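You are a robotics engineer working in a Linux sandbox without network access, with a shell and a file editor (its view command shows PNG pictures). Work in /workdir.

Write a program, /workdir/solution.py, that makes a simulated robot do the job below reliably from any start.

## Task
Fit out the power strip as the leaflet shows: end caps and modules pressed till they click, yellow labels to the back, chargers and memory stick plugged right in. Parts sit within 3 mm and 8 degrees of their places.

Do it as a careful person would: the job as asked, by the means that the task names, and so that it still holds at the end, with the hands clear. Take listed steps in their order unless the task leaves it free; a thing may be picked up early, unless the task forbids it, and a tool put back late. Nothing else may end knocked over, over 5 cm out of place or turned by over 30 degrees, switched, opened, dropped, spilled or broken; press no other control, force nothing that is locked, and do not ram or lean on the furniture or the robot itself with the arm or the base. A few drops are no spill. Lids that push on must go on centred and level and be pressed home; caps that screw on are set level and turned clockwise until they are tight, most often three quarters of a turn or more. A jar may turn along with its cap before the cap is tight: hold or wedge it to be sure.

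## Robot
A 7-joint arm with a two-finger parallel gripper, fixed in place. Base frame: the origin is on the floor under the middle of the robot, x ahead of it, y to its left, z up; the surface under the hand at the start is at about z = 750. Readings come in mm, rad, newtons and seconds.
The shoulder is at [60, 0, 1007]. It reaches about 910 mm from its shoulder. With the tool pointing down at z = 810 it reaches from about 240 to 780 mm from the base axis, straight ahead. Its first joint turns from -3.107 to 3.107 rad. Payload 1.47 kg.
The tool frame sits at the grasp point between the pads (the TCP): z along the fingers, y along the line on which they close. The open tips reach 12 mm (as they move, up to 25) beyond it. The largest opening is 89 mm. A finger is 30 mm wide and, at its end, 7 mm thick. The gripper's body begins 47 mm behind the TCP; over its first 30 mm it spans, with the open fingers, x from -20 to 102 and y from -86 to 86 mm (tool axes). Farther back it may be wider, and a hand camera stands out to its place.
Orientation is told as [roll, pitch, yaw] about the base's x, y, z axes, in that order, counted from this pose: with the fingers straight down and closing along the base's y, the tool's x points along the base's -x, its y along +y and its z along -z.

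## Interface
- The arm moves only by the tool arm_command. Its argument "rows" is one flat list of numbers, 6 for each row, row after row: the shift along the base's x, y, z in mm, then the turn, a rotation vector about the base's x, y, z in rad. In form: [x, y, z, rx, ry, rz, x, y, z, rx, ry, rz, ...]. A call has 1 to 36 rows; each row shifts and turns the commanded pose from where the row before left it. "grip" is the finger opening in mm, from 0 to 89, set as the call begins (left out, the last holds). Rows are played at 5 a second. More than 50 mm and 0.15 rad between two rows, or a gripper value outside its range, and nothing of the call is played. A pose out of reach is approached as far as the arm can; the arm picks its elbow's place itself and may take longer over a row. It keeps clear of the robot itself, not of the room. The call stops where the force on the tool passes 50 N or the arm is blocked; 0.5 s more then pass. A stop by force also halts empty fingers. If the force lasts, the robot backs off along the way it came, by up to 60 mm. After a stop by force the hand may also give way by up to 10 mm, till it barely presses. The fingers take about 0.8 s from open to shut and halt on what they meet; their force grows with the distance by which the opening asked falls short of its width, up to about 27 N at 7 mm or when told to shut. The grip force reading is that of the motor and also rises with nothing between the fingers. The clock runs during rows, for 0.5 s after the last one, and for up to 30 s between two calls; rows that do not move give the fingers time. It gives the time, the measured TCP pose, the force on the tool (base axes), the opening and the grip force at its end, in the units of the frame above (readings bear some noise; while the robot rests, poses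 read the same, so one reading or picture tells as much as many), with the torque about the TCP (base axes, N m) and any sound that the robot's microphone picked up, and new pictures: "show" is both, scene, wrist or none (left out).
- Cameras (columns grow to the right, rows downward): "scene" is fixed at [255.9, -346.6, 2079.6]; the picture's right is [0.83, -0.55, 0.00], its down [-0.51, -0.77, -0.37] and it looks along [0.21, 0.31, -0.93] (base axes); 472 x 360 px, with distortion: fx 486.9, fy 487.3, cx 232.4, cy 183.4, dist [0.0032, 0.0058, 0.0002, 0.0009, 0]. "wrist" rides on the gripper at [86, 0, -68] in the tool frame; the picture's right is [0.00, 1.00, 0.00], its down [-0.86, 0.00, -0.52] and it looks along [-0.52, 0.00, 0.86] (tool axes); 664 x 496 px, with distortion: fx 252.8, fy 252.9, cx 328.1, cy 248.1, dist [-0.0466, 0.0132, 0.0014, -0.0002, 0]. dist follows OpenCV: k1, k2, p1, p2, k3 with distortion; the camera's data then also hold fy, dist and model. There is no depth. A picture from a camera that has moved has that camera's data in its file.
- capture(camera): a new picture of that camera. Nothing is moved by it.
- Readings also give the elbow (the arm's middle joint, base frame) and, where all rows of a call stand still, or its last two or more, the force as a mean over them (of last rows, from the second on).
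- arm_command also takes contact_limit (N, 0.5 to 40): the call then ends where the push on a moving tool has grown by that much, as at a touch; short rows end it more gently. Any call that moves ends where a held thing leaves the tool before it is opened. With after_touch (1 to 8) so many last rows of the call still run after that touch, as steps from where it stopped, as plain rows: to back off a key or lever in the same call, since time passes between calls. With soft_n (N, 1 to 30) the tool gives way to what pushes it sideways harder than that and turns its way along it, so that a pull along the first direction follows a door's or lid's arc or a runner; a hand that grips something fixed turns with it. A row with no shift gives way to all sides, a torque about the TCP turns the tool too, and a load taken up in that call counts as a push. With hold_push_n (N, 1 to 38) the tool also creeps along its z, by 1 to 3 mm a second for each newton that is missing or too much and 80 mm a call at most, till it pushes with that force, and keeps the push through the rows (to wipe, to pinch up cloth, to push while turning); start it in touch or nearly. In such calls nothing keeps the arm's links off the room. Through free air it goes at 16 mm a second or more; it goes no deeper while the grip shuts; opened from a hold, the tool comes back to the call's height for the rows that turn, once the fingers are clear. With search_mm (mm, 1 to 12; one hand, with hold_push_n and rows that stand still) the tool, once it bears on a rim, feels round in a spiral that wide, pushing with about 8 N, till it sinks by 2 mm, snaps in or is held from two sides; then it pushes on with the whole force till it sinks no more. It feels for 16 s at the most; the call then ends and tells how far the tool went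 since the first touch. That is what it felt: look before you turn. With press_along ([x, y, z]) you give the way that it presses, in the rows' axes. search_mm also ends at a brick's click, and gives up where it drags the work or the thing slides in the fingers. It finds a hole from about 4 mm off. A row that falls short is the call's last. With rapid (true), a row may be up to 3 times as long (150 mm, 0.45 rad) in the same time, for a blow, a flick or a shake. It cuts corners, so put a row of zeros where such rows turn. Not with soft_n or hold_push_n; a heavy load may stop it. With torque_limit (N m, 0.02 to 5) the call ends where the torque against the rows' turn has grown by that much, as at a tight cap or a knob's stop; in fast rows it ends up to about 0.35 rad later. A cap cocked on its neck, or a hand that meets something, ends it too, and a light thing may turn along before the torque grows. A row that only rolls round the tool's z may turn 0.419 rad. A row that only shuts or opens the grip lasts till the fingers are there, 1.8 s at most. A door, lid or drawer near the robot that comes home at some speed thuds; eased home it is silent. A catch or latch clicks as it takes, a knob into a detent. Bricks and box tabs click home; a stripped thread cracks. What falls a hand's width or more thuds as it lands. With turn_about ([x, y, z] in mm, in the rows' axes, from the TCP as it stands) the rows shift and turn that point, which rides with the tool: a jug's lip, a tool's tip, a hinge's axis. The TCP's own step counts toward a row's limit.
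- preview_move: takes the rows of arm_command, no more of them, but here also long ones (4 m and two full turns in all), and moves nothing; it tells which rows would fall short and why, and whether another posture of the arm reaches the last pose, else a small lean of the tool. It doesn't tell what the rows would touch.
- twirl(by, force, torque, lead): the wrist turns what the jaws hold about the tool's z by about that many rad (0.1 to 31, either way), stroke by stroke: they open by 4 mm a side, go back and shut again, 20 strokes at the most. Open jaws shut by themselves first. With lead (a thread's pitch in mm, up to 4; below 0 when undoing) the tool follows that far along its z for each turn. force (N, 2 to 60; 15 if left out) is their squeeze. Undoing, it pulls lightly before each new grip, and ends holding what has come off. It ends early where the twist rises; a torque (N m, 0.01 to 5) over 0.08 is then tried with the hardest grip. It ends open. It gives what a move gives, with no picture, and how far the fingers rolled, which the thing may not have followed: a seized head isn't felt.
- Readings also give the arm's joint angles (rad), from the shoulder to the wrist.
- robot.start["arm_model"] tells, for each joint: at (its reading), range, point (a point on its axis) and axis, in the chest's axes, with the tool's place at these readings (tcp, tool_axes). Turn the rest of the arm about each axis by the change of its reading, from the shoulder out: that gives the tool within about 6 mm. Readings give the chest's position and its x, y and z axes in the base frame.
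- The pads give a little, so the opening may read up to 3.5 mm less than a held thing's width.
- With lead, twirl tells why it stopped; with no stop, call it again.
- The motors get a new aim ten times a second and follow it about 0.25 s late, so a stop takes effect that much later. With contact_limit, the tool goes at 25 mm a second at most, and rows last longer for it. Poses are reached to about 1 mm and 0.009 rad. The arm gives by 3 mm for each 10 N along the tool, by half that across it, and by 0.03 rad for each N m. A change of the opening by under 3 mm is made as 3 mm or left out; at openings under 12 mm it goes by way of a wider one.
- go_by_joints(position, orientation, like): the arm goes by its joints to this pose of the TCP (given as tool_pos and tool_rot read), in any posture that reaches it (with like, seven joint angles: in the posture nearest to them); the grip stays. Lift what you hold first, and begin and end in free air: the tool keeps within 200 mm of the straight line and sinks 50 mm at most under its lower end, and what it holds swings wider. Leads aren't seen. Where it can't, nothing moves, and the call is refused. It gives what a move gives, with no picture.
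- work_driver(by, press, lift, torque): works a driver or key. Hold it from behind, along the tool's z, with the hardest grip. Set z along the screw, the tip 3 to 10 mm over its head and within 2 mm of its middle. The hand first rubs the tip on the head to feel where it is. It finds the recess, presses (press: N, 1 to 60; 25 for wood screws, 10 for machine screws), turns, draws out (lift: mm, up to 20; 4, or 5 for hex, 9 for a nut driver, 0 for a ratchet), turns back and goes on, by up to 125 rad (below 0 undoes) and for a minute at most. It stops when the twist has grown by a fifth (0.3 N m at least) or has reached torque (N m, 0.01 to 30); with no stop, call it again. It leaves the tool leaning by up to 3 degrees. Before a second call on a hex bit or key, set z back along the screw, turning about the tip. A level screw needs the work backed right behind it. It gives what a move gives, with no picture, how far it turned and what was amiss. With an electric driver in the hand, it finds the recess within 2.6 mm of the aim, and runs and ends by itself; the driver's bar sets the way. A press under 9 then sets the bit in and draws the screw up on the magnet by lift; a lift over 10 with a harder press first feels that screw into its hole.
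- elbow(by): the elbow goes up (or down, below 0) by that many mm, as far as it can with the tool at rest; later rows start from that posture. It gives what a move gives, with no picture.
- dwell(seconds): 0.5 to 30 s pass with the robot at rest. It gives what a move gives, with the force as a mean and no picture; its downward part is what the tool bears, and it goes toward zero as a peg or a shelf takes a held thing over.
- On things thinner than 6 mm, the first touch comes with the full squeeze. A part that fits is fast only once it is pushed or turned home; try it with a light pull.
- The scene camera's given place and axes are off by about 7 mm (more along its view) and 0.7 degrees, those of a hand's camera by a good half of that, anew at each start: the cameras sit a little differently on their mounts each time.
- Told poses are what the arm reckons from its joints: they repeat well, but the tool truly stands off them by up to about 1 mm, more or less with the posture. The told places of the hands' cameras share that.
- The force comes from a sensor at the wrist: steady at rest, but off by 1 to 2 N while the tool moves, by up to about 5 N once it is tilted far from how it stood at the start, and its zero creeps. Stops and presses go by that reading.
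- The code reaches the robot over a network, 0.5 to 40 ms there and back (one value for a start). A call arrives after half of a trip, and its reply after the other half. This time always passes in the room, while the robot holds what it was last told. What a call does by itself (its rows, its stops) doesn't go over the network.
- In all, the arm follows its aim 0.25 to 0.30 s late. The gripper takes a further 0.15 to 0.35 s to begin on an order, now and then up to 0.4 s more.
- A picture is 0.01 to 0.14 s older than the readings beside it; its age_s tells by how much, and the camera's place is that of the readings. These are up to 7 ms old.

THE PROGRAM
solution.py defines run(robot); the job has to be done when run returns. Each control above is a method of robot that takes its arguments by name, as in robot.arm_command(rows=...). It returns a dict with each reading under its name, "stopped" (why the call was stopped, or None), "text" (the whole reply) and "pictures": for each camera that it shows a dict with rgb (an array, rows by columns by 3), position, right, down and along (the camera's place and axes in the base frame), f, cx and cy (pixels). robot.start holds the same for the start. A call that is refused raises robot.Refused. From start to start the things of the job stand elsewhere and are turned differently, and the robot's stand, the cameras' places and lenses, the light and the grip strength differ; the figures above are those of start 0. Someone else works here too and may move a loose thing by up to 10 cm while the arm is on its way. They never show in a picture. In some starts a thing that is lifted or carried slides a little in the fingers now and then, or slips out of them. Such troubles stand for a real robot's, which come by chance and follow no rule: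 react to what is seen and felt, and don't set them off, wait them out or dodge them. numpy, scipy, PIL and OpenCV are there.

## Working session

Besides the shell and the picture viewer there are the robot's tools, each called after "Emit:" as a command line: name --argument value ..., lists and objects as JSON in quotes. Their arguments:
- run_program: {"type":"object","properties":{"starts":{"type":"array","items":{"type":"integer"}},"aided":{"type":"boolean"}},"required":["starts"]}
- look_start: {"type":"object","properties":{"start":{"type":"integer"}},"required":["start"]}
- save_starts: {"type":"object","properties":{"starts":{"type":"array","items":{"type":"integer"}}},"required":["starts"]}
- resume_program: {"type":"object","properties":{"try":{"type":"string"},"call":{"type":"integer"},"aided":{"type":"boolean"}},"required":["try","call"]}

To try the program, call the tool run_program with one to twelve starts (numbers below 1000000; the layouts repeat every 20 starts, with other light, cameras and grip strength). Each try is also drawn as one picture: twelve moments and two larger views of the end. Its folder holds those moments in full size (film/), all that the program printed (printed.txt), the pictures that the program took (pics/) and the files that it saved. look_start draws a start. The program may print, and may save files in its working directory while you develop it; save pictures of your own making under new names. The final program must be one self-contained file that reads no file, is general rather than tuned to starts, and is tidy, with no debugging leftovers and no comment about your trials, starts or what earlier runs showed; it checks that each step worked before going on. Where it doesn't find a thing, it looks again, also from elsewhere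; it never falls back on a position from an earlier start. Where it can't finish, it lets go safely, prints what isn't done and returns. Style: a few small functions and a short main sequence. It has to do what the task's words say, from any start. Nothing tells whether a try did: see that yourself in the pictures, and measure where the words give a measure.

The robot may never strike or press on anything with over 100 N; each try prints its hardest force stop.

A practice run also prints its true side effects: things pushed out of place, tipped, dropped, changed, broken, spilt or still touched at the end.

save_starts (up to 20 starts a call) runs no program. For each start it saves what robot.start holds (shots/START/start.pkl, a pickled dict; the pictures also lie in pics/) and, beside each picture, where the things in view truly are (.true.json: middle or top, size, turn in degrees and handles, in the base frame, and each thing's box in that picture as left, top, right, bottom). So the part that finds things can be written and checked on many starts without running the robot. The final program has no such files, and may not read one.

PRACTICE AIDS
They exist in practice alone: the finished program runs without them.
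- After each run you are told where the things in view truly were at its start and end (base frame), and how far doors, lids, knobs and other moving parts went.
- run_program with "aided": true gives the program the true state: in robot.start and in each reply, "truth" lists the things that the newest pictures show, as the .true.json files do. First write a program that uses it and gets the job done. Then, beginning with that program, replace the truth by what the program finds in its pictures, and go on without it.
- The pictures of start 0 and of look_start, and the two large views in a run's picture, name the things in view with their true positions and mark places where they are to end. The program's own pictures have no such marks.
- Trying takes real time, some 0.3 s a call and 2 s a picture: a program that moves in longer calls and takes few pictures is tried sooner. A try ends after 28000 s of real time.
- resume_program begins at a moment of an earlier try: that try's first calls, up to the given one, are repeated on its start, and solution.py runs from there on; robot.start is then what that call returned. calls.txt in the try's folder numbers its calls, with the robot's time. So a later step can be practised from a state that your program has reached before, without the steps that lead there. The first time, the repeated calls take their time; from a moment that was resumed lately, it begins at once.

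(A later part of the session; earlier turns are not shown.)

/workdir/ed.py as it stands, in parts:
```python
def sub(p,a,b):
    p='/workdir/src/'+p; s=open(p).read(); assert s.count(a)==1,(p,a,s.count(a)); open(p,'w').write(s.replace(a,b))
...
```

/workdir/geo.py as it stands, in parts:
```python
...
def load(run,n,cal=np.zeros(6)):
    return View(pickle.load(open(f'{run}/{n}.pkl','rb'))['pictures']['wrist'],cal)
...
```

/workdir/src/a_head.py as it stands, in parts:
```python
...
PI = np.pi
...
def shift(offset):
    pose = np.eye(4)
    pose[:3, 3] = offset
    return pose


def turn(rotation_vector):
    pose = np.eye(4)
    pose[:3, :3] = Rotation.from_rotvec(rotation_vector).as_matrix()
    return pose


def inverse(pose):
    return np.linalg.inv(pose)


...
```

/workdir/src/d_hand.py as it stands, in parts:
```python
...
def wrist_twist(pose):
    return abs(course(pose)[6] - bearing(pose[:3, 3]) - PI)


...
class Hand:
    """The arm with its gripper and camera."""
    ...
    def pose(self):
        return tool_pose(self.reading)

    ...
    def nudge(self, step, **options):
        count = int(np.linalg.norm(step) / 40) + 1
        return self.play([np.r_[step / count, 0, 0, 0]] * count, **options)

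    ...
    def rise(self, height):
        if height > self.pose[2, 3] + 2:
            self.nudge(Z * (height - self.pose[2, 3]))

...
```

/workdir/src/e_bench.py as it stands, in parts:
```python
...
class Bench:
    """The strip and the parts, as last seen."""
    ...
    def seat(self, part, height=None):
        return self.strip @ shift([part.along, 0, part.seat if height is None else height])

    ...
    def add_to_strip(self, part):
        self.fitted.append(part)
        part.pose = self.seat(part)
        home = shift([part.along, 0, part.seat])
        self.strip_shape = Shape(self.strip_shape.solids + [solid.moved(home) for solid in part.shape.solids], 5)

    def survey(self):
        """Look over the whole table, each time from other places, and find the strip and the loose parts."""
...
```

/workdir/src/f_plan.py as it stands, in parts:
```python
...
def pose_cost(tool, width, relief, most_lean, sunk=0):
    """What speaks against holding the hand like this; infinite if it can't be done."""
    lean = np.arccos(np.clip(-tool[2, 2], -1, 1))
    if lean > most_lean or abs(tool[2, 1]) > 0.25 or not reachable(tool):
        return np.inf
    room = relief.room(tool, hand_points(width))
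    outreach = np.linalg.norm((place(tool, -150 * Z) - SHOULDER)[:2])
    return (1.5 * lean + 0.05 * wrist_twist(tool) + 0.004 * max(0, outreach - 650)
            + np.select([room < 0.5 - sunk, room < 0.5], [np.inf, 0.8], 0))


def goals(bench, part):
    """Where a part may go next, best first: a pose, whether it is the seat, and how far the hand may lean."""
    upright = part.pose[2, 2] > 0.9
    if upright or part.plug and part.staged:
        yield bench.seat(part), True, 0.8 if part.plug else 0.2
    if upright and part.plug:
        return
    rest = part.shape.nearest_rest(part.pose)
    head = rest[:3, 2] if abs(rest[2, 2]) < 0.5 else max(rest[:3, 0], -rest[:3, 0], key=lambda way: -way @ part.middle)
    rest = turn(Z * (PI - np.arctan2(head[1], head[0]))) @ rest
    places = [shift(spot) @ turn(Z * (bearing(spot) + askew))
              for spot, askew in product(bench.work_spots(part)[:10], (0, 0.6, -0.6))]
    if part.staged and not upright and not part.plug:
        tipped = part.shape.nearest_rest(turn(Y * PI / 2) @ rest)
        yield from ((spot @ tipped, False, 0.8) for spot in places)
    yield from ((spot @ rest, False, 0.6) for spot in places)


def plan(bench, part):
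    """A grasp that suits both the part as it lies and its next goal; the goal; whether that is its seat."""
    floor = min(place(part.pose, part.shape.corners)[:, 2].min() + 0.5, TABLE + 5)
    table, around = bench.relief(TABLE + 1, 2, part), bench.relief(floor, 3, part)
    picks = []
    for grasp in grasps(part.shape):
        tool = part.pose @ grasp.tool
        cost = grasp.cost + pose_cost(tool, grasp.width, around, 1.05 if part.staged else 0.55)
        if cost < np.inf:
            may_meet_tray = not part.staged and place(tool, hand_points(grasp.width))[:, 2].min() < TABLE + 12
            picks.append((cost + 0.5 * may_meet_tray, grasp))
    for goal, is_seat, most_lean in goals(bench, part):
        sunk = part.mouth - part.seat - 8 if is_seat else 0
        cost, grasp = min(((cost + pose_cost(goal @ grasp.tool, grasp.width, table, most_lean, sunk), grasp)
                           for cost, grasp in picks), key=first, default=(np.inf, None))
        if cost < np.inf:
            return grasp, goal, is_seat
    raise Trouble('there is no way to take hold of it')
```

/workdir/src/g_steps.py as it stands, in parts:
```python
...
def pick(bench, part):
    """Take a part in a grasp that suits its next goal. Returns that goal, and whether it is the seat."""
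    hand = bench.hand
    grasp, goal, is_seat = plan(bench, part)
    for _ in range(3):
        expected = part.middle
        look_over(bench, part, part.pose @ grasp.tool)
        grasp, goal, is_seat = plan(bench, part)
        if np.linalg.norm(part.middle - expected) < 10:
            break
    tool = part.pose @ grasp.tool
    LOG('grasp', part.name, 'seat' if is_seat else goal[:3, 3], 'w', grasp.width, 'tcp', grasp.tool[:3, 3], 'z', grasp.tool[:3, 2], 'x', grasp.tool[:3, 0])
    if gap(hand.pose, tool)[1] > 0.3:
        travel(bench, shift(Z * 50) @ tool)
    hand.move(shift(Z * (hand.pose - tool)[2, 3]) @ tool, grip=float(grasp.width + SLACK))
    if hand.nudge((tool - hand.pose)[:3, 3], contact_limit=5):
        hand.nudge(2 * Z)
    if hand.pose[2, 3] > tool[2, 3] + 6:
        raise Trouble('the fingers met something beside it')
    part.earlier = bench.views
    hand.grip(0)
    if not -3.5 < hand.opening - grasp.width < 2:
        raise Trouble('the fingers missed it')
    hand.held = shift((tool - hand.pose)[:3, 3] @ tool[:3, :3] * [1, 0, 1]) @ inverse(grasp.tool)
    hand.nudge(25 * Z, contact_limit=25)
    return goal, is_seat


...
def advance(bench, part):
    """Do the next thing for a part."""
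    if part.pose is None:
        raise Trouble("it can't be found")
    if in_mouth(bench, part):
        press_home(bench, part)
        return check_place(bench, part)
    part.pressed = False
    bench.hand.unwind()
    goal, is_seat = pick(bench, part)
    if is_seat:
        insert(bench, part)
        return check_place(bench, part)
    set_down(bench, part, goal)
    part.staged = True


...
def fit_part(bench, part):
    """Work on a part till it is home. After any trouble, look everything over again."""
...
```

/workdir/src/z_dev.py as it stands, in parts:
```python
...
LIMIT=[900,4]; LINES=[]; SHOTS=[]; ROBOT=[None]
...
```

```bash
cd /workdir && cat t_chain.py dev.py t_v.py build.py ed.py; ls runs | tail -30
```

```text
from dev import *
import dev
dev.LOG=lambda *a:None
rng=np.random.default_rng(int(sys.argv[1])); idx=list(map(int,sys.argv[2:]))
for i in idx:
  for k in range(1,6):
    res=[]
    for trial in range(3):
        b=Bench(FakeHand(np.zeros(6))); b.strip=shift([rng.choice([520,570,620]),rng.choice([-40,10,60,110]),750])@turn(Z*np.radians(-90))
        for p in b.parts[:i]: b.add_to_strip(p)
        def spots(part):
            R=b.relief(TABLE,20,part); S=[polar(a,r,TABLE) for r,a in product((380,420,460),np.arange(-.9,.91,.1))]
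            return sorted([s for s in S if R.room(np.eye(4),sites_round(s,64,TABLE))>-1],key=lambda s:np.linalg.norm(s-part.middle))
        b.work_spots=spots; p=b.parts[i]
        p.pose=shift(place(b.strip,[rng.uniform(-200,200),-rng.uniform(70,150),0]))@turn(Z*rng.uniform(0,6.3))@p.shape.rests[k]; s=''
        for n in range(6):
            try: g,goal,seat=plan(b,p)
            except Trouble: s+='FAIL'; break
            l=lambda T:np.degrees(np.arccos(-(T@g.tool)[2,2]))
            s+=f'{l(p.pose):.0f}>{l(goal):.0f}w{g.width} '
            if seat: break
            p.pose=goal; p.staged=True
        else: s+='LOOP'
        res.append(s)
    print(p.name[:8],k,' | '.join(res),flush=True)
import numpy as np, pickle, glob, os, cv2, sys, time
np.set_printoptions(suppress=True,precision=2,linewidth=170,legacy="1.25")
src=''.join(open(f).read() for f in sorted(glob.glob('/workdir/src/[a-y]_*.py')))
exec(compile(src,'src','exec'))
STARTS=[20,21,22,24,25,28,29,31,32,35,36,38]
def raw(run,n): return pickle.load(open(f'{run}/{n}.pkl','rb'))
def mkview(run,n,mount):
    d=raw(run,n); v=View(d['pictures']['wrist'],d['last'],mount); v.truth=d.get('truth'); v.name=n; return v
def tpose(t):
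    """pose from truth; lying ones assume roll about local y"""
    H=t['size'][2]; T=shift(t['centre'])@turn(Z*np.radians(t['yaw']))
    if t['tilt']>45: T=T@turn(Y*np.radians(t['tilt']))
    return T@shift([0,0,-H/2])
def yaw(T): return np.degrees(np.arctan2(-T[0,1],T[1,1]))
def crop(v,shape,T,size=300,pad=14,masked=False):
    uv=v.project(place(T,shape.corners)); c=(uv.min(0)+uv.max(0))/2; r=(uv.max(0)-uv.min(0)).max()/2+pad; s=size/2/r
    M=np.array([[s,0,size/2-s*c[0]],[0,s,size/2-s*c[1]]])
    im=cv2.warpAffine((np.clip(v.image*.8,0,1)**.6*255).astype(np.uint8)[:,:,::-1].copy(),M,(size,size),flags=cv2.INTER_CUBIC)
    m=edge_matches(shape,T,v,2)
    if m:
        for a in v.project(place(T,m[0])): cv2.circle(im,tuple((a*s+M[:,2]).round().astype(int).tolist()),1,(0,0,255),-1)
    return im
def sheet(ims,out,cols=5):
    ims=list(ims)
    while len(ims)%cols: ims.append(ims[0]*0)
    cv2.imwrite(out,np.vstack([np.hstack(ims[i:i+cols]) for i in range(0,len(ims),cols)]))
def diag(v,shape,T,size=600,pad=14,masked=True,aspect=1):
    uv=v.project(place(T,shape.corners)); c=(uv.min(0)+uv.max(0))/2; r=(uv.max(0)-uv.min(0)).max()/2+pad; s=size/2/r
    M=np.array([[s,0,size/2-s*c[0]],[0,s,size/2*aspect-s*c[1]]])
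    im=cv2.warpAffine((np.clip(v.image*.8,0,1)**.6*255).astype(np.uint8)[:,:,::-1].copy(),M,(size,int(size*aspect)),flags=cv2.INTER_CUBIC)
    P=lambda a:tuple((a*s+M[:,2]).round().astype(int).tolist())
    m=edge_matches(shape,T,v,2)
    if m:
        u=v.project(place(T,m[0])); g=ramp(m[3],.01,.04)*ramp(np.linalg.norm(u-m[2],axis=1),1.5,.6)
        for a,q in zip(u,g): cv2.circle(im,P(a),1,(0,255,0) if q>.5 else (0,0,255),-1)
    u=v.project(place(T,shape.spots)); seen=shape.unhidden(shape.spots,place(inverse(T),v.camera()[:3,3])); f=v.tints[(shape.colours,*v.pixel(u))]
    for a,q in zip(u[seen],f[seen]):
        if q<.5: cv2.drawMarker(im,P(a),(255,128,0),cv2.MARKER_TILTED_CROSS,5)
    return im
def shots(run,mount=None,only=None):
    mount=np.zeros(6) if mount is None else mount; out=[]
    D=pickle.load(open(f'{run}/shots.pkl','rb')); F=sorted(glob.glob(f'{run}/pics/*_wrist.png'),key=lambda f:int(os.path.basename(f).split('_')[0]))[-len(D):]
    for d,f in zip(D,F):
        if only is not None and d['n'] not in only: continue
        p=dict(d['pic']); p['rgb']=cv2.imread(f)[:,:,::-1]
        v=View(p,d['last'],mount); v.truth=d['truth']; v.n=d['n']; out.append(v)
    return out
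def LOG(*a): print(*a)
def plain(v,s=1): return cv2.resize((np.clip(v.image*.8,0,1)**.6*255).astype(np.uint8)[::-1,::-1,::-1],None,fx=s,fy=s,interpolation=cv2.INTER_AREA if s<1 else cv2.INTER_CUBIC)
def ERR(part,pose): return ''
class FakeHand:
    def __init__(s,m): s.mount=m
from dev import *
import re
def mount_of(run):
    l=[l for l in open(f'{run}/log.txt') if 'calibrated' in l][0]
    return np.array(re.findall(r'\[([^\]]*)\]',l)[1].split(),float)/[1,1,1,57.3,57.3,57.3]
def around(v,c,r=45,size=300,gain=1):
    uv=v.project(np.array(c,float)); s=size/2/(r*253/np.linalg.norm(v.camera()[:3,3]-c))
    M=np.array([[-s,0,size/2+s*uv[0]],[0,-s,size/2+s*uv[1]]])
    return cv2.warpAffine((np.clip(v.image*.8*gain,0,1)**.6*255).astype(np.uint8)[:,:,::-1].copy(),M,(size,size),flags=cv2.INTER_CUBIC)
def cases(run,kind):
    out=[]
    for l in open(f'{run}/log.txt'):
        m=re.match(rf'@(\d+) {kind} (.*?) ([\d.]+|nan) (?:\[[^\]]*\] )?at \[([^\]]*)\] yaw (\S+) tilt (\S+)',l)
        if m: out.append((int(m[1]),m[2],np.array(m[4].split(),float),float(m[5]),float(m[6])))
    V={v.n:v for v in shots(run,mount_of(run),[o[0] for o in out])}; P={p.name:p for p in leaflet()}; R=[]
    for n,name,c,yw,tl in out:
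        v=V[n]; ts=[t for t in v.truth if t['name']==('end cap' if 'cap' in name else name)]
        if ts: R.append((v,P[name],min(ts,key=lambda t:np.linalg.norm(c-t['centre'])),yw))
    return R
def upright(shape,t,yw=None): return shift(t['centre'])@turn(Z*np.radians(t['yaw']))@shift(-shape.middle)
import glob,sys
final=len(sys.argv)>1 and sys.argv[1]=='final'
fs=sorted(glob.glob('/workdir/src/[a-y]_*.py'))
s=''.join(open(f).read() for f in fs)
if final: s=''.join(l for l in s.splitlines(True) if not l.strip().startswith('LOG('))
else: s+='\n\n'+open('/workdir/src/z_dev.py').read()+''.join('\n'+open(f).read() for f in sys.argv[1:])
open('/workdir/solution.py','w').write(s.rstrip()+'\n'); compile(s,'s','exec'); print(s.count('\n'),'lines')
def sub(p,a,b):
    p='/workdir/src/'+p; s=open(p).read(); assert s.count(a)==1,(p,a,s.count(a)); open(p,'w').write(s.replace(a,b))
def between(p,a,b,new):
    """replace from the start of a up to the start of b"""
    p='/workdir/src/'+p; s=open(p).read(); assert s.count(a)==1,(p,a,s.count(a)); i=s.index(a); j=s.index(b,i+1) if b else len(s); open(p,'w').write(s[:i]+new+s[j:])
007_start38
008_start0
008_start1
008_start10
008_start11
008_start2
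008_start3
008_start4
008_start5
008_start6
008_start7
008_start8
008_start9
009_start13
010_start0
010_start1
010_start4
010_start8
011_start0
011_start1
011_start10
011_start11
011_start2
011_start3
011_start4
011_start5
011_start6
011_start7
011_start8
011_start9
```

View /workdir/start0/pics/000_scene.png

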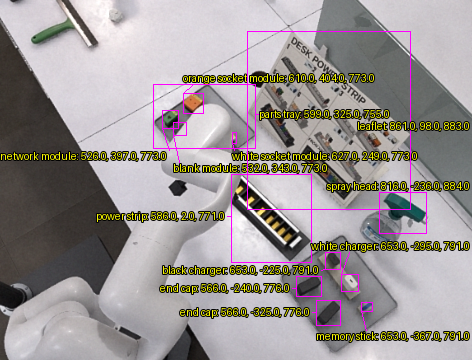

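```bash
cd /workdir && grep -n '^@' runs/011_start0/log.txt | cut -c1-190 | (head -3; echo; tail -24); tail -3 runs/011_start0/calls.txt; ls runs/011_start0; for s in 0 8 11; do python - <<EOF
import json
for t in json.load(open('shots/$s/pics/000_scene.true.json')) if False else []: pass
EOF
done; ls shots/0 shots/0/pics
```

```text
8:@12 strip 0.95 [584.77   2.05 749.12]
15:@23 calibrated [585.93   1.86 749.8 ] [-1.15 -0.27 -1.43  0.19  0.17 -0.21] [0.96, 0.98, 0.93, 0.9, 0.94]
16:@23 found left end cap 0.98 at [ 566.2 -325.5  776.2] yaw -80 tilt 0 ERR [ 0.2 -0.5  0.2] dyaw 0.1 ttilt 0

278:@233 held blank module 0.71 at [602.  -99.5 837.5] yaw -81 tilt 1 ERR [-0.   1.5 -0.5] dyaw 0.2 ttilt 1 moved [ 1.99  0.02 -0.7 ] [-0.    1.54 -0.  ]
279:@233 track strip 0.84 0.84 [-0.01 -0.43  0.06] -0.0
283:@236 inserted blank module False over seat 12.84 room 23.16
287:@240 check blank module 0.72 [-1.7   0.19 13.15] at [601.9 -99.2 796.3] yaw -81 tilt 1 ERR [-0.1  0.8 -0.7] dyaw 0.3 ttilt 1
300:@252 pressed blank module True over seat 0.2
303:@255 check blank module 0.74 [-0.15 -0.46 -2.26] at [ 601.5 -100.6  780.9] yaw -80 tilt 0 ERR [-0.5 -0.6 -3.1] dyaw -0.3 ttilt 0
305:@257 close white charger 0.81 at [ 653.4 -295.3  790.4] yaw -90 tilt 0 ERR [ 0.4 -0.3 -0.6] dyaw -0.3 ttilt 0
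306:@257 grasp white charger seat w 20 tcp [ 0.2 -0.  80.6] z [-0.  0. -1.] x [ 1. -0. -0.]
314:@265 held white charger 0.24 at [577.9  47.4 848.7] yaw -80 tilt 0 ERR [-0.1  0.4 -0.3] dyaw -0.5 ttilt 1 moved [-0.03 -0.27  3.77] [-0.08  0.18  0.01]
315:@265 track strip 0.79 0.79 [0.03 0.24 0.08] 0.03
319:@268 inserted white charger True over seat 4.5 room 65.03
323:@272 check white charger 0.87 [0.28 0.08 0.24] at [577.7  46.9 818.4] yaw -81 tilt 0 ERR [ 0.7 -1.1 -0.6] dyaw -0.6 ttilt 0
325:@274 close black charger 0.8 at [ 653.1 -223.9  789.6] yaw -90 tilt 0 ERR [ 0.1  1.1 -1.4] dyaw -0.4 ttilt 0
326:@274 grasp black charger seat w 20 tcp [ 0.2 -0.  80.6] z [-0.  0. -1.] x [ 1. -0. -0.]
334:@282 held black charger 0.5 at [584.5   2.2 851.3] yaw -80 tilt 0 ERR [-0.5  1.2 -2.7] dyaw -0.3 ttilt 1 moved [-0.32  0.19  0.39] [ 0.   -0.09  0.01]
335:@282 track strip 0.75 0.75 [-0.2   0.22 -0.03] 0.03
339:@285 inserted black charger True over seat -1.8 room 65.09
343:@289 check black charger 0.79 [ 0.72  0.42 -0.67] at [585.4   1.7 817.4] yaw -80 tilt 0 ERR [ 0.4 -0.3 -1.6] dyaw -0.5 ttilt 1
345:@291 close memory stick 0.78 at [ 653.5 -367.2  789.6] yaw -90 tilt 0 ERR [ 0.5 -0.2 -1.4] dyaw -0.0 ttilt 0
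346:@291 grasp memory stick seat w 18 tcp [ 2.24 -0.   55.61] z [ 0.17 -0.   -0.98] x [ 0.98 -0.    0.17]
354:@299 held memory stick 0.55 at [590.3 -31.3 837.4] yaw -80 tilt 1 ERR [ 0.3 -0.3 -9.6] dyaw 0.6 ttilt 0 moved [-0.9   0.    7.41] [-0.   -0.08  0.  ]
355:@299 track strip 0.77 0.77 [ 0.42  0.03 -0.04] -0.02
359:@302 inserted memory stick True over seat -8.81 room 29.49
363:@306 check memory stick 0.78 [ 0.04 -0.   -0.95] at [590.9 -31.5 817.1] yaw -81 tilt 0 ERR [-0.1 -0.5 -1.9] dyaw -0.6 ttilt 1
305 610.8 s arm_command
306 610.8 s capture
307 612.3 s arm_command
calls.txt
film
film.png
log.txt
pics
printed.txt
shots.pkl
solution.py
shots/0:
pics
start.pkl

shots/0/pics:
000_scene.json
000_scene.png
000_scene.true.json
000_wrist.json
000_wrist.png
000_wrist.true.json
```

```bash
cd /workdir && python - <<'EOF'
import json,glob
for s in range(20):
    T=json.load(open(glob.glob(f'shots/{s}/pics/*scene*.true.json')[0]))
    T=T if isinstance(T,list) else T.get('things',T)
    print(s,[(t['name'][:9],round(t['yaw'])) for t in T if any(k in t['name'] for k in('strip','stick','charger','cap'))])
EOF
```

```text
0 [('power str', -81), ('end cap', -97), ('end cap', -80), ('white cha', -90), ('black cha', -90), ('memory st', -90)]
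1 [('power str', -90), ('end cap', -84), ('end cap', -67), ('white cha', -77), ('black cha', -77), ('memory st', -77)]
2 [('power str', -90), ('end cap', -109), ('end cap', -92), ('white cha', -102), ('black cha', -102), ('memory st', -102)]
3 [('power str', -90), ('end cap', -101), ('end cap', -84), ('white cha', -94), ('black cha', -94), ('memory st', -94)]
4 [('power str', -74), ('end cap', -106), ('end cap', -89), ('white cha', -99), ('black cha', -99), ('memory st', -99)]
5 [('power str', -90), ('end cap', -91), ('end cap', -74), ('white cha', -84), ('black cha', -84), ('memory st', -84)]
6 [('power str', -90), ('end cap', -99), ('end cap', -82), ('white cha', -92), ('black cha', -92), ('memory st', -92)]
7 [('power str', -90), ('end cap', -104), ('end cap', -87), ('white cha', -97), ('black cha', -97), ('memory st', -97)]
8 [('power str', 47), ('end cap', -97), ('end cap', -80), ('white cha', -90), ('black cha', -90), ('memory st', -90)]
9 [('power str', -99), ('end cap', -109), ('end cap', -92), ('white cha', -102), ('black cha', -102), ('memory st', -102)]
10 [('power str', -90), ('end cap', -113), ('end cap', -96), ('white cha', -106), ('black cha', -106), ('memory st', -106)]
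11 [('power str', 101), ('end cap', -101), ('end cap', -84), ('white cha', -94), ('black cha', -94), ('memory st', -94)]
12 [('power str', -109), ('end cap', -94), ('end cap', -77), ('white cha', -87), ('black cha', -87), ('memory st', -87)]
13 [('power str', -90), ('end cap', -85), ('end cap', -68), ('white cha', -78), ('black cha', -78), ('memory st', -78)]
14 [('power str', -90), ('end cap', -91), ('end cap', -74), ('white cha', -84), ('black cha', -84), ('memory st', -84)]
15 [('power str', -112), ('end cap', -84), ('end cap', -67), ('white cha', -77), ('black cha', -77), ('memory st', -77)]
16 [('power str', -90), ('end cap', -104), ('end cap', -87), ('white cha', -97), ('black cha', -97), ('memory st', -97)]
17 [('power str', -90), ('end cap', -86), ('end cap', -69), ('white cha', -79), ('black cha', -79), ('memory st', -79)]
18 [('power str', -90), ('end cap', -101), ('end cap', -84), ('white cha', -94), ('black cha', -94), ('memory st', -94)]
19 [('power str', -90), ('end cap', -108), ('end cap', -91), ('white cha', -101), ('black cha', -101), ('memory st', -101)]
```

```bash
cd /workdir && cat > mkres.py <<'EOF'
"""python mkres.py RUN FITTED [extra code file] : dev build that resumes with FITTED parts in the strip"""
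import sys,re,subprocess,numpy as np
run,k=sys.argv[1],int(sys.argv[2])
L=open(f'runs/{run}/log.txt').read().split('\n')
cal=[l for l in L if 'calibrated' in l][0]; g=re.findall(r'\[([^\]]*)\]',cal)
pos=list(map(float,g[0].split())); m=list(np.array(g[1].split(),float)/[1,1,1,57.3,57.3,57.3])
ck=[l for l in L if ' check ' in l and 'module' in l]; yw=float(re.search(r'yaw (\S+) tilt',ck[0])[1])
open('/tmp/x_res.py','w').write(f'''
def _resumed(robot):
    bench = Bench(Hand(robot)); bench.hand.mount[:] = {[float(x) for x in m]}
    bench.strip = shift({pos}) @ turn(Z*np.radians({yw}))
    for part in bench.parts[:{k}]: bench.add_to_strip(part)
    LIMIT[0] += robot.start['time_s']
    SCRIPT(bench)
def SCRIPT(bench):
    bench.hand.rise(950); bench.survey()
    for part in bench.loose: fit_part(bench, part)
_run = _resumed
''')
subprocess.run(['python','build.py','/tmp/x_res.py',*sys.argv[3:]])
cl=[re.match(r'@(\d+) (.*?) [\d.]+ ',l) for l in L if ' check ' in l]
print([(int(c[1]),c[2][6:]) for c in cl])
EOF
cat > /tmp/x_flip.py <<'EOF'
def SCRIPT(bench):
    bench.hand.rise(950); bench.survey()
    for part in bench.loose:
        bench.look_for_orig = None
        part.pose = part.pose @ turn(Z*PI)
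        fit_part(bench, part)
EOF
python mkres.py 011_start0 9 /tmp/x_flip.py; sed -n 254,258p runs/011_start0/calls.txt
```

```text
1257 lines
[(39, 'left end cap'), (69, 'left end cap'), (85, 'right end cap'), (101, 'switch module'), (117, 'white socket module'), (145, 'orange socket module'), (161, 'usb module'), (177, 'network module'), (224, 'video module'), (240, 'blank module'), (255, 'blank module'), (272, 'white charger'), (289, 'black charger'), (306, 'memory stick')]
254 517.2 s arm_command
255 517.2 s capture
256 521.7 s arm_command
257 521.7 s capture
258 524.1 s arm_command
```

Emit:
resume_program --try "011_start0" --call 255 --aided true

```text
start 0: the program ran to its end; ended at 686 s after 94 calls; force stops 0; side effects: none; picture: runs/012_start0/film.png
truly, at the start (base frame, mm): power strip middle [586.0, 2.0, 771.0], turned -81.0 degrees; end cap middle [566.0, -240.0, 776.0], turned -97.0 degrees; end cap middle [566.0, -325.0, 776.0], turned -80.0 degrees; switch module middle [619.0, 327.0, 773.0], turned -80.0 degrees; white socket module middle [627.0, 249.0, 773.0], turned -90.0 degrees; orange socket module middle [610.0, 404.0, 773.0], turned -75.0 degrees; usb module middle [538.0, 288.0, 773.0], turned -87.0 degrees; network module middle [526.0, 397.0, 773.0], turned -79.0 degrees; video module middle [562.0, 229.0, 764.0], turned -104.0 degrees; blank module middle [532.0, 343.0, 773.0], turned -82.0 degrees; white charger middle [653.0, -295.0, 791.0], turned -90.0 degrees; black charger middle [653.0, -225.0, 791.0], turned -90.0 degrees; memory stick middle [653.0, -367.0, 791.0], turned -90.0 degrees; parts tray middle [599.0, 325.0, 755.0], turned -84.0 degrees; leaflet middle [861.0, 98.0, 883.0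], turned -83.0 degrees; spray head middle [816.0, -236.0, 884.0], turned -71.0 degrees
truly, at the end (base frame, mm): power strip middle [585.0, 2.0, 771.0], turned -80.0 degrees; end cap middle [607.0, -128.0, 781.0], turned -80.0 degrees; end cap middle [563.0, 131.0, 781.0], turned -80.0 degrees; switch module middle [570.0, 93.0, 784.0], turned -80.0 degrees; white socket module middle [577.0, 48.0, 784.0], turned -81.0 degrees; orange socket module middle [585.0, 3.0, 784.0], turned -80.0 degrees; usb module middle [591.0, -32.0, 783.0], turned -80.0 degrees; network module middle [594.0, -55.0, 784.0], turned -80.0 degrees; video module middle [598.0, -78.0, 784.0], turned -80.0 degrees; blank module middle [603.0, -100.0, 784.0], turned -80.0 degrees; white charger middle [577.0, 47.0, 819.0], turned 99.0 degrees; black charger middle [585.0, 3.0, 819.0], turned 100.0 degrees; memory stick middle [591.0, -32.0, 819.0], turned 100.0 degrees; parts tray middle [628.0, -295.0, 763.0], turned -90.0 degrees; spray bottle middle [814.0, -231.0, 850.0], turned -71.0 degrees; leaflet middle [861.0, 98.0, 883.0], turned -83.0 degrees
truly, parts that move: spray trigger turns from 0 (shut) to 19 (open) degrees: -0 at the start, -0 to -0 on the way, -0 at the end; spray nozzle turns from 0 (shut) to 90 (open) degrees: 0 at the start, 0 to 0 on the way, 0 at the end
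```

```bash
cd /workdir && grep  '^@' runs/012_start0/log.txt | cut -c1-170
```

```text
@12 strip 0.84 [585.41   1.38 749.81]
@12 found white charger 0.86 at [ 652.8 -295.7  790.5] yaw -90 tilt 0 ERR [-0.2 -0.7 -0.5] dyaw -0.4 ttilt 0
@12 found black charger 0.81 at [ 653.1 -225.6  790.3] yaw -90 tilt 0 ERR [ 0.1 -0.6 -0.7] dyaw -0.5 ttilt 0
@12 found memory stick 0.71 at [ 653.  -368.   790.8] yaw -89 tilt 0 ERR [-0.  -1.  -0.2] dyaw 0.6 ttilt 0
@14 close white charger 0.86 at [ 653.2 -295.5  790.5] yaw 90 tilt 0 ERR [ 0.2 -0.5 -0.5] dyaw 180.0 ttilt 0
@14 grasp white charger seat w 20 tcp [ 0.2  0.  80.6] z [ 0.  0. -1.] x [-1.  0. -0.]
@21 held white charger 0.22 at [578.7  46.5 847.1] yaw -81 tilt 0 ERR [-0.3  0.5 -0.9] dyaw -179.7 ttilt 0 moved [-0.15 -0.13  4.62] [-0.04 -0.21 -0.  ]
@21 track strip 0.85 0.85 [-0.32  0.2  -0.02] -0.02
@31 inserted white charger True over seat 4.47 room 40.54
@35 check white charger 0.92 [-0.93  0.88  0.9 ] at [577.3  48.  818.9] yaw -81 tilt 2 ERR [ 0.3  1.  -0.1] dyaw 179.8 ttilt 1
@37 close black charger 0.76 at [ 653.3 -224.2  790.1] yaw 90 tilt 0 ERR [ 0.3  0.8 -0.9] dyaw -179.9 ttilt 0
@37 grasp black charger seat w 20 tcp [ 0.2  0.  80.6] z [ 0.  0. -1.] x [-1.  0. -0.]
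@45 held black charger 0.74 at [584.3   2.6 851.5] yaw -80 tilt 1 ERR [ 0.3 -0.4 -1.5] dyaw -179.5 ttilt 0 moved [ 0.77 -0.14  0.32] [-0.    1.28 -0.01]
@45 track strip 0.78 0.78 [ 0.16 -0.06  0.08] 0.0
@58 inserted black charger True over seat -0.93 room 35.07
@62 check black charger 0.93 [-0.82 -0.24 -0.68] at [584.4   3.6 817.4] yaw -80 tilt 0 ERR [-0.6  0.6 -1.6] dyaw 179.7 ttilt 1
@65 close memory stick 0.79 at [ 653.4 -367.3  790.2] yaw 90 tilt 0 ERR [ 0.4 -0.3 -0.8] dyaw -179.6 ttilt 0
@65 grasp memory stick seat w 18 tcp [12.1   0.   54.51] z [ 0.  0. -1.] x [-1.  0. -0.]
@73 held memory stick 0.37 at [590.6 -31.4 844.7] yaw -81 tilt 0 ERR [-0.4 -0.4 -1.3] dyaw -179.7 ttilt 1 moved [-0.07 -0.05  0.18] [ 0.   -0.11 -0.  ]
@73 track strip 0.84 0.84 [ 0.34 -0.41 -0.08] 0.02
@90 inserted memory stick True over seat -2.59 room 12.99
@94 check memory stick 0.92 [0.   0.22 3.64] at [591.1 -31.7 821.6] yaw -80 tilt 0 ERR [0.1 0.3 2.6] dyaw 179.5 ttilt 2
```

View /workdir/runs/012_start0/film.png

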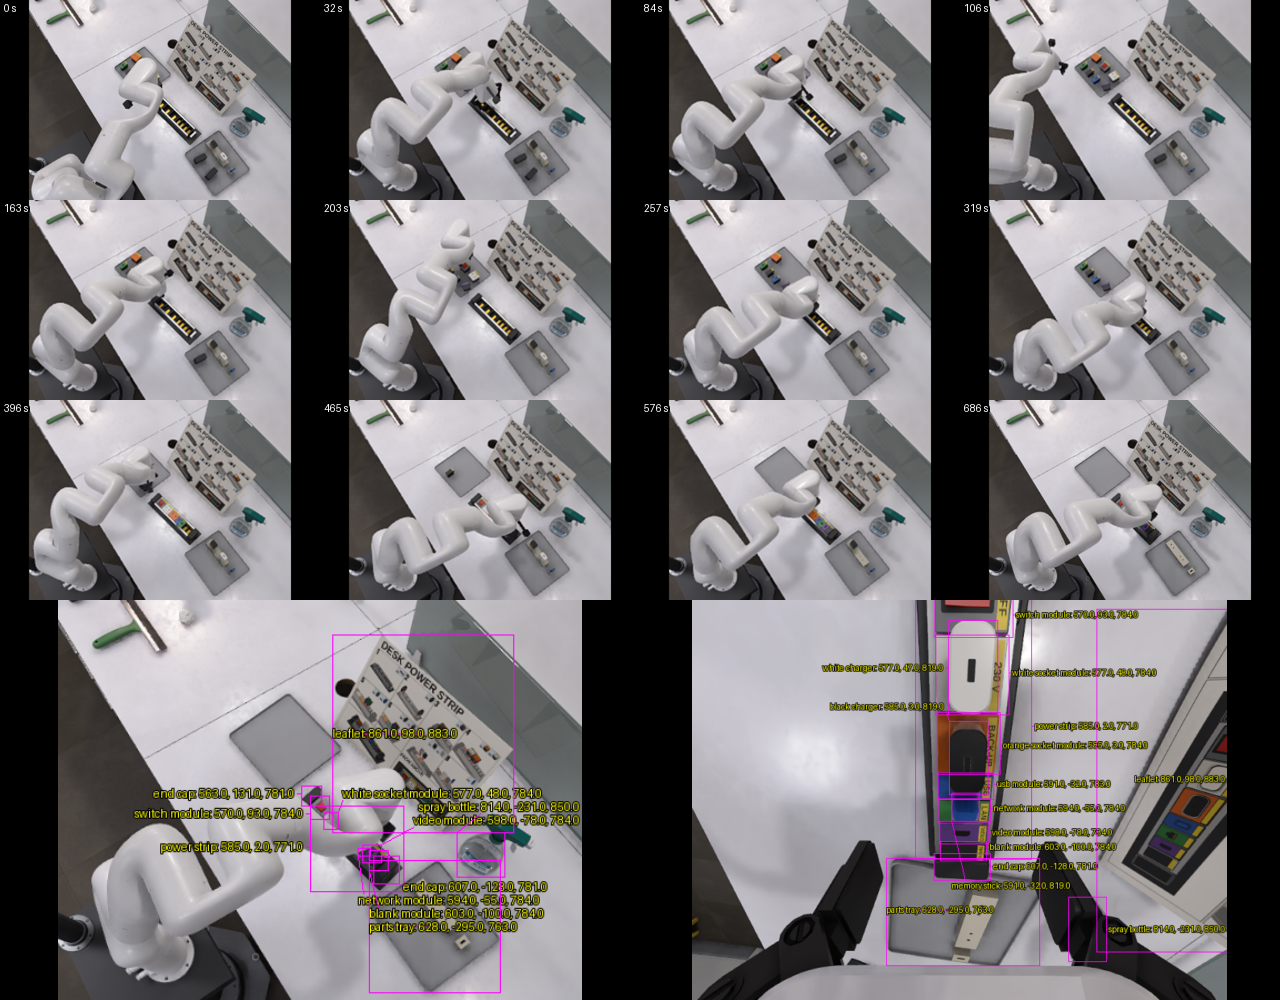

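```bash
cd /workdir && python - <<'EOF'
from ed import *
sub('f_plan.py',"""    if upright or part.plug and part.staged:
        yield bench.seat(part), True, 0.8 if part.plug else 0.2
    if upright and part.plug:
        return
""","""    if part.plug and (upright or part.staged):
        yield from ((bench.seat(part) @ turn(Z * spin), True, 0.8) for spin in (0, PI))
    elif upright:
        yield bench.seat(part), True, 0.2
    if upright and part.plug:
        return
""")
sub('f_plan.py',"if part.staged and not upright and not part.plug:","if part.staged and part.pose[2, 2] < (-0.9 if part.plug else 0.9):")
sub('g_steps.py',"""    hand.nudge(25 * Z, contact_limit=25)
    return goal, is_seat""","""    if is_seat:
        twin = inverse(goal) @ bench.seat(part)
        part.pose, hand.held = part.pose @ twin, hand.held @ twin
    hand.nudge(25 * Z, contact_limit=25)
    return goal, is_seat""")
EOF
export OMP_NUM_THREADS=1 OPENBLAS_NUM_THREADS=1; (python t_chain.py 1 9 10 > v/c1.txt &  python t_chain.py 2 11 > v/c2.txt; wait); cat v/c1.txt v/c2.txt
```

```text
white ch 1 0>0w20 50>40w20  | 0>0w20 50>40w20  | 0>0w20 50>40w20 
white ch 2 0>nanw20 60>30w20  | 0>0w20 60>30w20  | 0>0w20 60>30w20 
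white ch 3 0>0w36 0>nanw36 nan>0w36 0>0w36 0>0w36 0>0w36 LOOP | 0>0w36 0>0w36 0>0w36 0>0w36 0>0w36 0>0w36 LOOP | 0>0w36 60>30w36 
white ch 4 0>0w36 60>30w36  | 0>0w36 60>30w36  | 0>0w36 60>30w36 
white ch 5 0>0w20 60>30w20 60>30w20  | 0>0w20 60>30w20 60>30w20  | 0>0w20 60>30w20 50>40w20 
black ch 1 0>0w20 60>30w20  | 10>10w20 60>30w20  | 0>0w20 60>30w20 
black ch 2 0>0w20 60>30w20  | 0>0w20 60>30w20  | 0>0w20 60>30w20 
black ch 3 0>0w36 0>0w36 0>nanw36 nan>0w36 0>nanw36 nan>0w36 LOOP | 0>0w36 60>30w36  | 0>0w36 60>30w36 
black ch 4 0>0w36 60>30w36  | 0>0w36 60>30w36  | 0>0w36 60>30w36 
black ch 5 0>0w20 60>30w20 60>30w20  | 0>0w20 60>30w20 60>30w20  | 0>0w20 60>30w20 60>30w20 
memory s 1 10>10w18 50>40w18  | 0>0w18 50>40w18  | 0>0w18 50>40w18 
memory s 2 0>0w18 50>40w18  | 0>0w18 50>40w18  | 0>0w18 50>40w18 
memory s 3 0>0w9 0>0w9 0>0w9 0>0w9 0>0w9 0>0w9 LOOP | 0>0w9 0>0w9 0>0w9 0>0w9 0>0w9 0>0w9 LOOP | 0>0w9 0>0w9 0>0w9 0>0w9 0>0w9 0>0w9 LOOP
memory s 4 0>0w9 0>0w9 0>0w9 0>0w9 0>0w9 0>0w9 LOOP | 0>0w9 0>0w9 0>0w9 0>0w9 0>0w9 0>0w9 LOOP | 0>0w9 0>0w9 0>0w9 0>0w9 0>0w9 0>0w9 LOOP
memory s 5 0>0w18 60>30w18 50>40w18  | 0>0w18 60>30w18 50>40w18  | 0>0w18 60>30w18 50>40w18 /workdir/t_chain.py:19: RuntimeWarning: invalid value encountered in arccos
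  l=lambda T:np.degrees(np.arccos(-(T@g.tool)[2,2]))
```

```bash
cd /workdir && python - <<'EOF'
import json,glob
o=[]
for s in range(20):
    T=json.load(open(glob.glob(f'shots/{s}/pics/*scene*.true.json')[0]))
    T=T if isinstance(T,list) else T.get('things',T)
    o.append([(t.get('centre') or t.get('middle'))[:2] for t in T if 'strip' in t['name']])
print(o)
from ed import *
sub('f_plan.py',"1.05 if part.staged else 0.55","1.25 if part.staged else 0.55")
EOF
sed -i 's/np.arccos(-(T@g.tool)\[2,2\])/np.arccos(min(1,-(T@g.tool)[2,2]))/' t_chain.py
export OMP_NUM_THREADS=1 OPENBLAS_NUM_THREADS=1; (python t_chain.py 1 9 10 > v/c1.txt &  python t_chain.py 2 7 0 > v/c2.txt; wait); cat v/c1.txt v/c2.txt
```

```text
[[[586.0, 2.0]], [[620.0, 60.0]], [[520.0, 60.0]], [[520.0, 60.0]], [[545.0, -51.0]], [[570.0, 110.0]], [[520.0, 110.0]], [[520.0, 10.0]], [[584.0, 39.0]], [[540.0, -30.0]], [[570.0, 110.0]], [[547.0, 0.0]], [[546.0, 53.0]], [[570.0, 10.0]], [[570.0, 60.0]], [[533.0, 16.0]], [[620.0, -40.0]], [[520.0, 60.0]], [[520.0, 60.0]], [[520.0, 60.0]]]
white ch 1 0>0w20 70>20w20  | 0>0w20 70>20w20  | 0>0w20 70>20w20 
white ch 2 0>0w20 70>20w20  | 0>0w20 70>20w20  | 0>0w20 70>20w20 
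white ch 3 0>0w36 70>20w36  | 0>0w36 70>20w36  | 0>0w36 70>20w36 
white ch 4 0>0w36 70>20w36  | 0>0w36 70>20w36  | 0>0w36 70>20w36 
white ch 5 0>0w20 70>20w20 70>20w20  | 0>0w20 70>20w20 70>20w20  | 0>0w20 70>20w20 70>20w20 
black ch 1 0>0w20 70>20w20  | 10>10w20 70>20w20  | 0>0w20 70>20w20 
black ch 2 0>0w20 70>20w20  | 0>0w20 70>20w20  | 0>0w20 70>20w20 
black ch 3 0>0w36 70>20w36  | 0>0w36 70>20w36  | 0>0w36 70>20w36 
black ch 4 0>0w36 70>20w36  | 0>0w36 70>20w36  | 0>0w36 70>20w36 
black ch 5 0>0w20 70>20w20 70>20w20  | 0>0w20 70>20w20 70>20w20  | 0>0w20 70>20w20 70>20w20 
video mo 1 5>5w40 65>20w45 0>0w45  | 5>5w40 65>20w45 0>0w45  | 5>5w40 65>20w45 0>0w45 
video mo 2 5>5w40 65>20w45 0>0w45  | 5>5w45 65>20w45 0>0w45  | 5>5w40 55>30w45 0>0w45 
video mo 3 5>5w18 65>20w22 0>0w45  | 5>5w18 65>20w22 0>0w45  | 5>5w18 65>20w22 0>0w45 
video mo 4 5>5w18 65>20w22 0>0w45  | 5>5w18 65>20w22 0>0w45  | 5>5w18 65>20w22 0>0w45 
video mo 5 0>0w40 70>25w40 55>30w45 0>0w45  | 0>0w40 70>25w40 55>30w45 0>0w45  | 0>0w40 70>25w40 55>30w45 0>0w45 
left end 1 0>0w57 70>20w57 0>0w57  | 0>0w57 70>20w57 0>0w57  | 0>0w57 70>20w57 0>0w57 
left end 2 0>0w57 70>20w57 0>0w57  | 0>0w57 70>20w57 0>0w57  | 0>0w57 60>30w57 0>0w57 
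left end 3 0>0w26 50>40w26 0>0w57  | 0>0w26 50>40w26 0>0w57  | 0>0w26 50>40w26 0>0w57 
left end 4 0>0w26 70>20w26 0>0w57  | 0>0w26 70>20w26 0>0w57  | 0>0w26 70>20w26 0>0w57 
left end 5 0>0w57 70>20w57 70>20w57 0>0w57  | 0>0w57 70>20w57 60>30w57 0>0w57  | 0>0w57 60>30w57 60>30w57 0>0w57 
```

```bash
cd /workdir && python - <<'EOF'
from ed import *
sub('f_plan.py',"return (1.5 * lean + 0.05 * wrist_twist(tool)","return (1.5 * lean + 3 * (lean > 1.1) + 0.05 * wrist_twist(tool)")
EOF
export OMP_NUM_THREADS=1 OPENBLAS_NUM_THREADS=1; (python t_chain.py 1 9 > v/c1.txt &  python t_chain.py 2 7 > v/c2.txt; wait); cat v/c1.txt v/c2.txt; grep -n -B3 -A3 'left the tool\|slipped' runs/011_start*/log.txt | cut -c1-230 | head -40
```

```text
white ch 1 0>0w20 50>40w20  | 0>0w20 50>40w20  | 0>0w20 50>40w20 
white ch 2 0>0w20 60>30w20  | 0>0w20 60>30w20  | 0>0w20 60>30w20 
white ch 3 0>0w36 70>20w36  | 0>0w36 70>20w36  | 0>0w36 60>30w36 
white ch 4 0>0w36 60>30w36  | 0>0w36 60>30w36  | 0>0w36 60>30w36 
white ch 5 0>0w20 70>20w20 60>30w20  | 0>0w20 70>20w20 60>30w20  | 0>0w20 60>30w20 50>40w20 
video mo 1 5>5w40 65>20w45 0>0w45  | 5>5w40 65>20w45 0>0w45  | 5>5w40 65>20w45 0>0w45 
video mo 2 5>5w40 65>20w45 0>0w45  | 5>5w45 65>20w45 0>0w45  | 5>5w40 55>30w45 0>0w45 
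video mo 3 5>5w18 55>30w22 0>0w45  | 5>5w18 65>20w22 0>0w45  | 5>5w18 65>20w22 0>0w45 
video mo 4 5>5w18 65>20w22 0>0w45  | 5>5w18 65>20w22 0>0w45  | 5>5w18 65>20w22 0>0w45 
video mo 5 0>0w40 60>35w40 55>30w45 0>0w45  | 0>0w40 60>35w40 55>30w45 0>0w45  | 0>0w40 60>35w40 55>30w45 0>0w45 
runs/011_start1/log.txt-223-   #192 t386 p[449.2, 78.8, 805.0] r[-0.004, 0.962, -2.95] F[-0.1, 0.6, -0.5] op 44.7 {'contact_limit': 25} 
runs/011_start1/log.txt-224-   #193 t388 p[449.2, 78.6, 859.0] r[-0.004, 0.962, -2.95] F[0.2, 0.6, -0.3] op 44.7  
runs/011_start1/log.txt-225-   #194 t391 p[451.0, 78.8, 859.1] r[0.002, -0.522, -2.944] F[-0.1, 0.6, -0.5] op 44.7  
runs/011_start1/log.txt:226:   #195 t393 p[449.7, 79.2, 829.7] r[0.002, -0.522, -2.944] F[-0.5, 0.7, -0.4] op 34.1 {'contact_limit': 8} ['stopped in row 2: the held thing left the tool']
runs/011_start1/log.txt:227:@195 TROUBLE it slipped out of the fingers
runs/011_start1/log.txt-228-   #196 t395 p[449.6, 79.1, 829.7] r[0.002, -0.522, -2.944] F[-0.5, 0.7, -0.3] op 40.3 {'grip': 40.1} 
runs/011_start1/log.txt-229-   #197 t396 p[449.8, 79.0, 950.4] r[0.002, -0.52, -2.944] F[-0.3, 0.6, -0.6] op 40.3  
runs/011_start1/log.txt-230-   #198 t399 p[449.9, 78.9, 950.4] r[0.003, -0.522, -2.944] F[-0.3, 0.6, -0.5] op 88.4 {'grip': 89.0} 
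--
runs/011_start2/log.txt-293-   #252 t508 p[540.6, -365.4, 819.9] r[-0.002, 0.007, 1.358] F[-0.6, -0.2, -0.4] op 18.1 {'grip': 0.0} 
runs/011_start2/log.txt-294-   #253 t510 p[540.3, -365.4, 844.9] r[-0.002, 0.007, 1.358] F[-0.5, 0.0, -0.4] op 18.1 {'contact_limit': 25} 
runs/011_start2/log.txt-295-   #254 t511 p[540.8, -365.0, 917.0] r[-0.002, 0.009, 1.358] F[-0.7, -0.3, -0.4] op 18.1  
runs/011_start2/log.txt:296:   #255 t514 p[512.2, 25.8, 917.5] r[0.002, 0.0, 1.564] F[-0.5, -0.1, 0.1] op 0.0  ['heard: thud', 'stopped in row 12: the held thing left the tool']
runs/011_start2/log.txt:297:@255 TROUBLE it slipped out of the fingers
runs/011_start2/log.txt-298-   #256 t515 p[512.2, 25.9, 950.1] r[-0.002, 0.0, 1.564] F[-0.5, 0.1, -0.4] op 0.0  
runs/011_start2/log.txt-299-   #257 t517 p[512.2, 26.0, 950.1] r[-0.002, 0.0, 1.564] F[-0.6, 0.0, -0.1] op 88.7 {'grip': 89.0} 
runs/011_start2/log.txt-300-   #258 t522 p[351.1, 332.0, 1003.7] r[0.003, 0.101, -2.29] F[-0.3, -0.1, -0.2] op 88.7  
```

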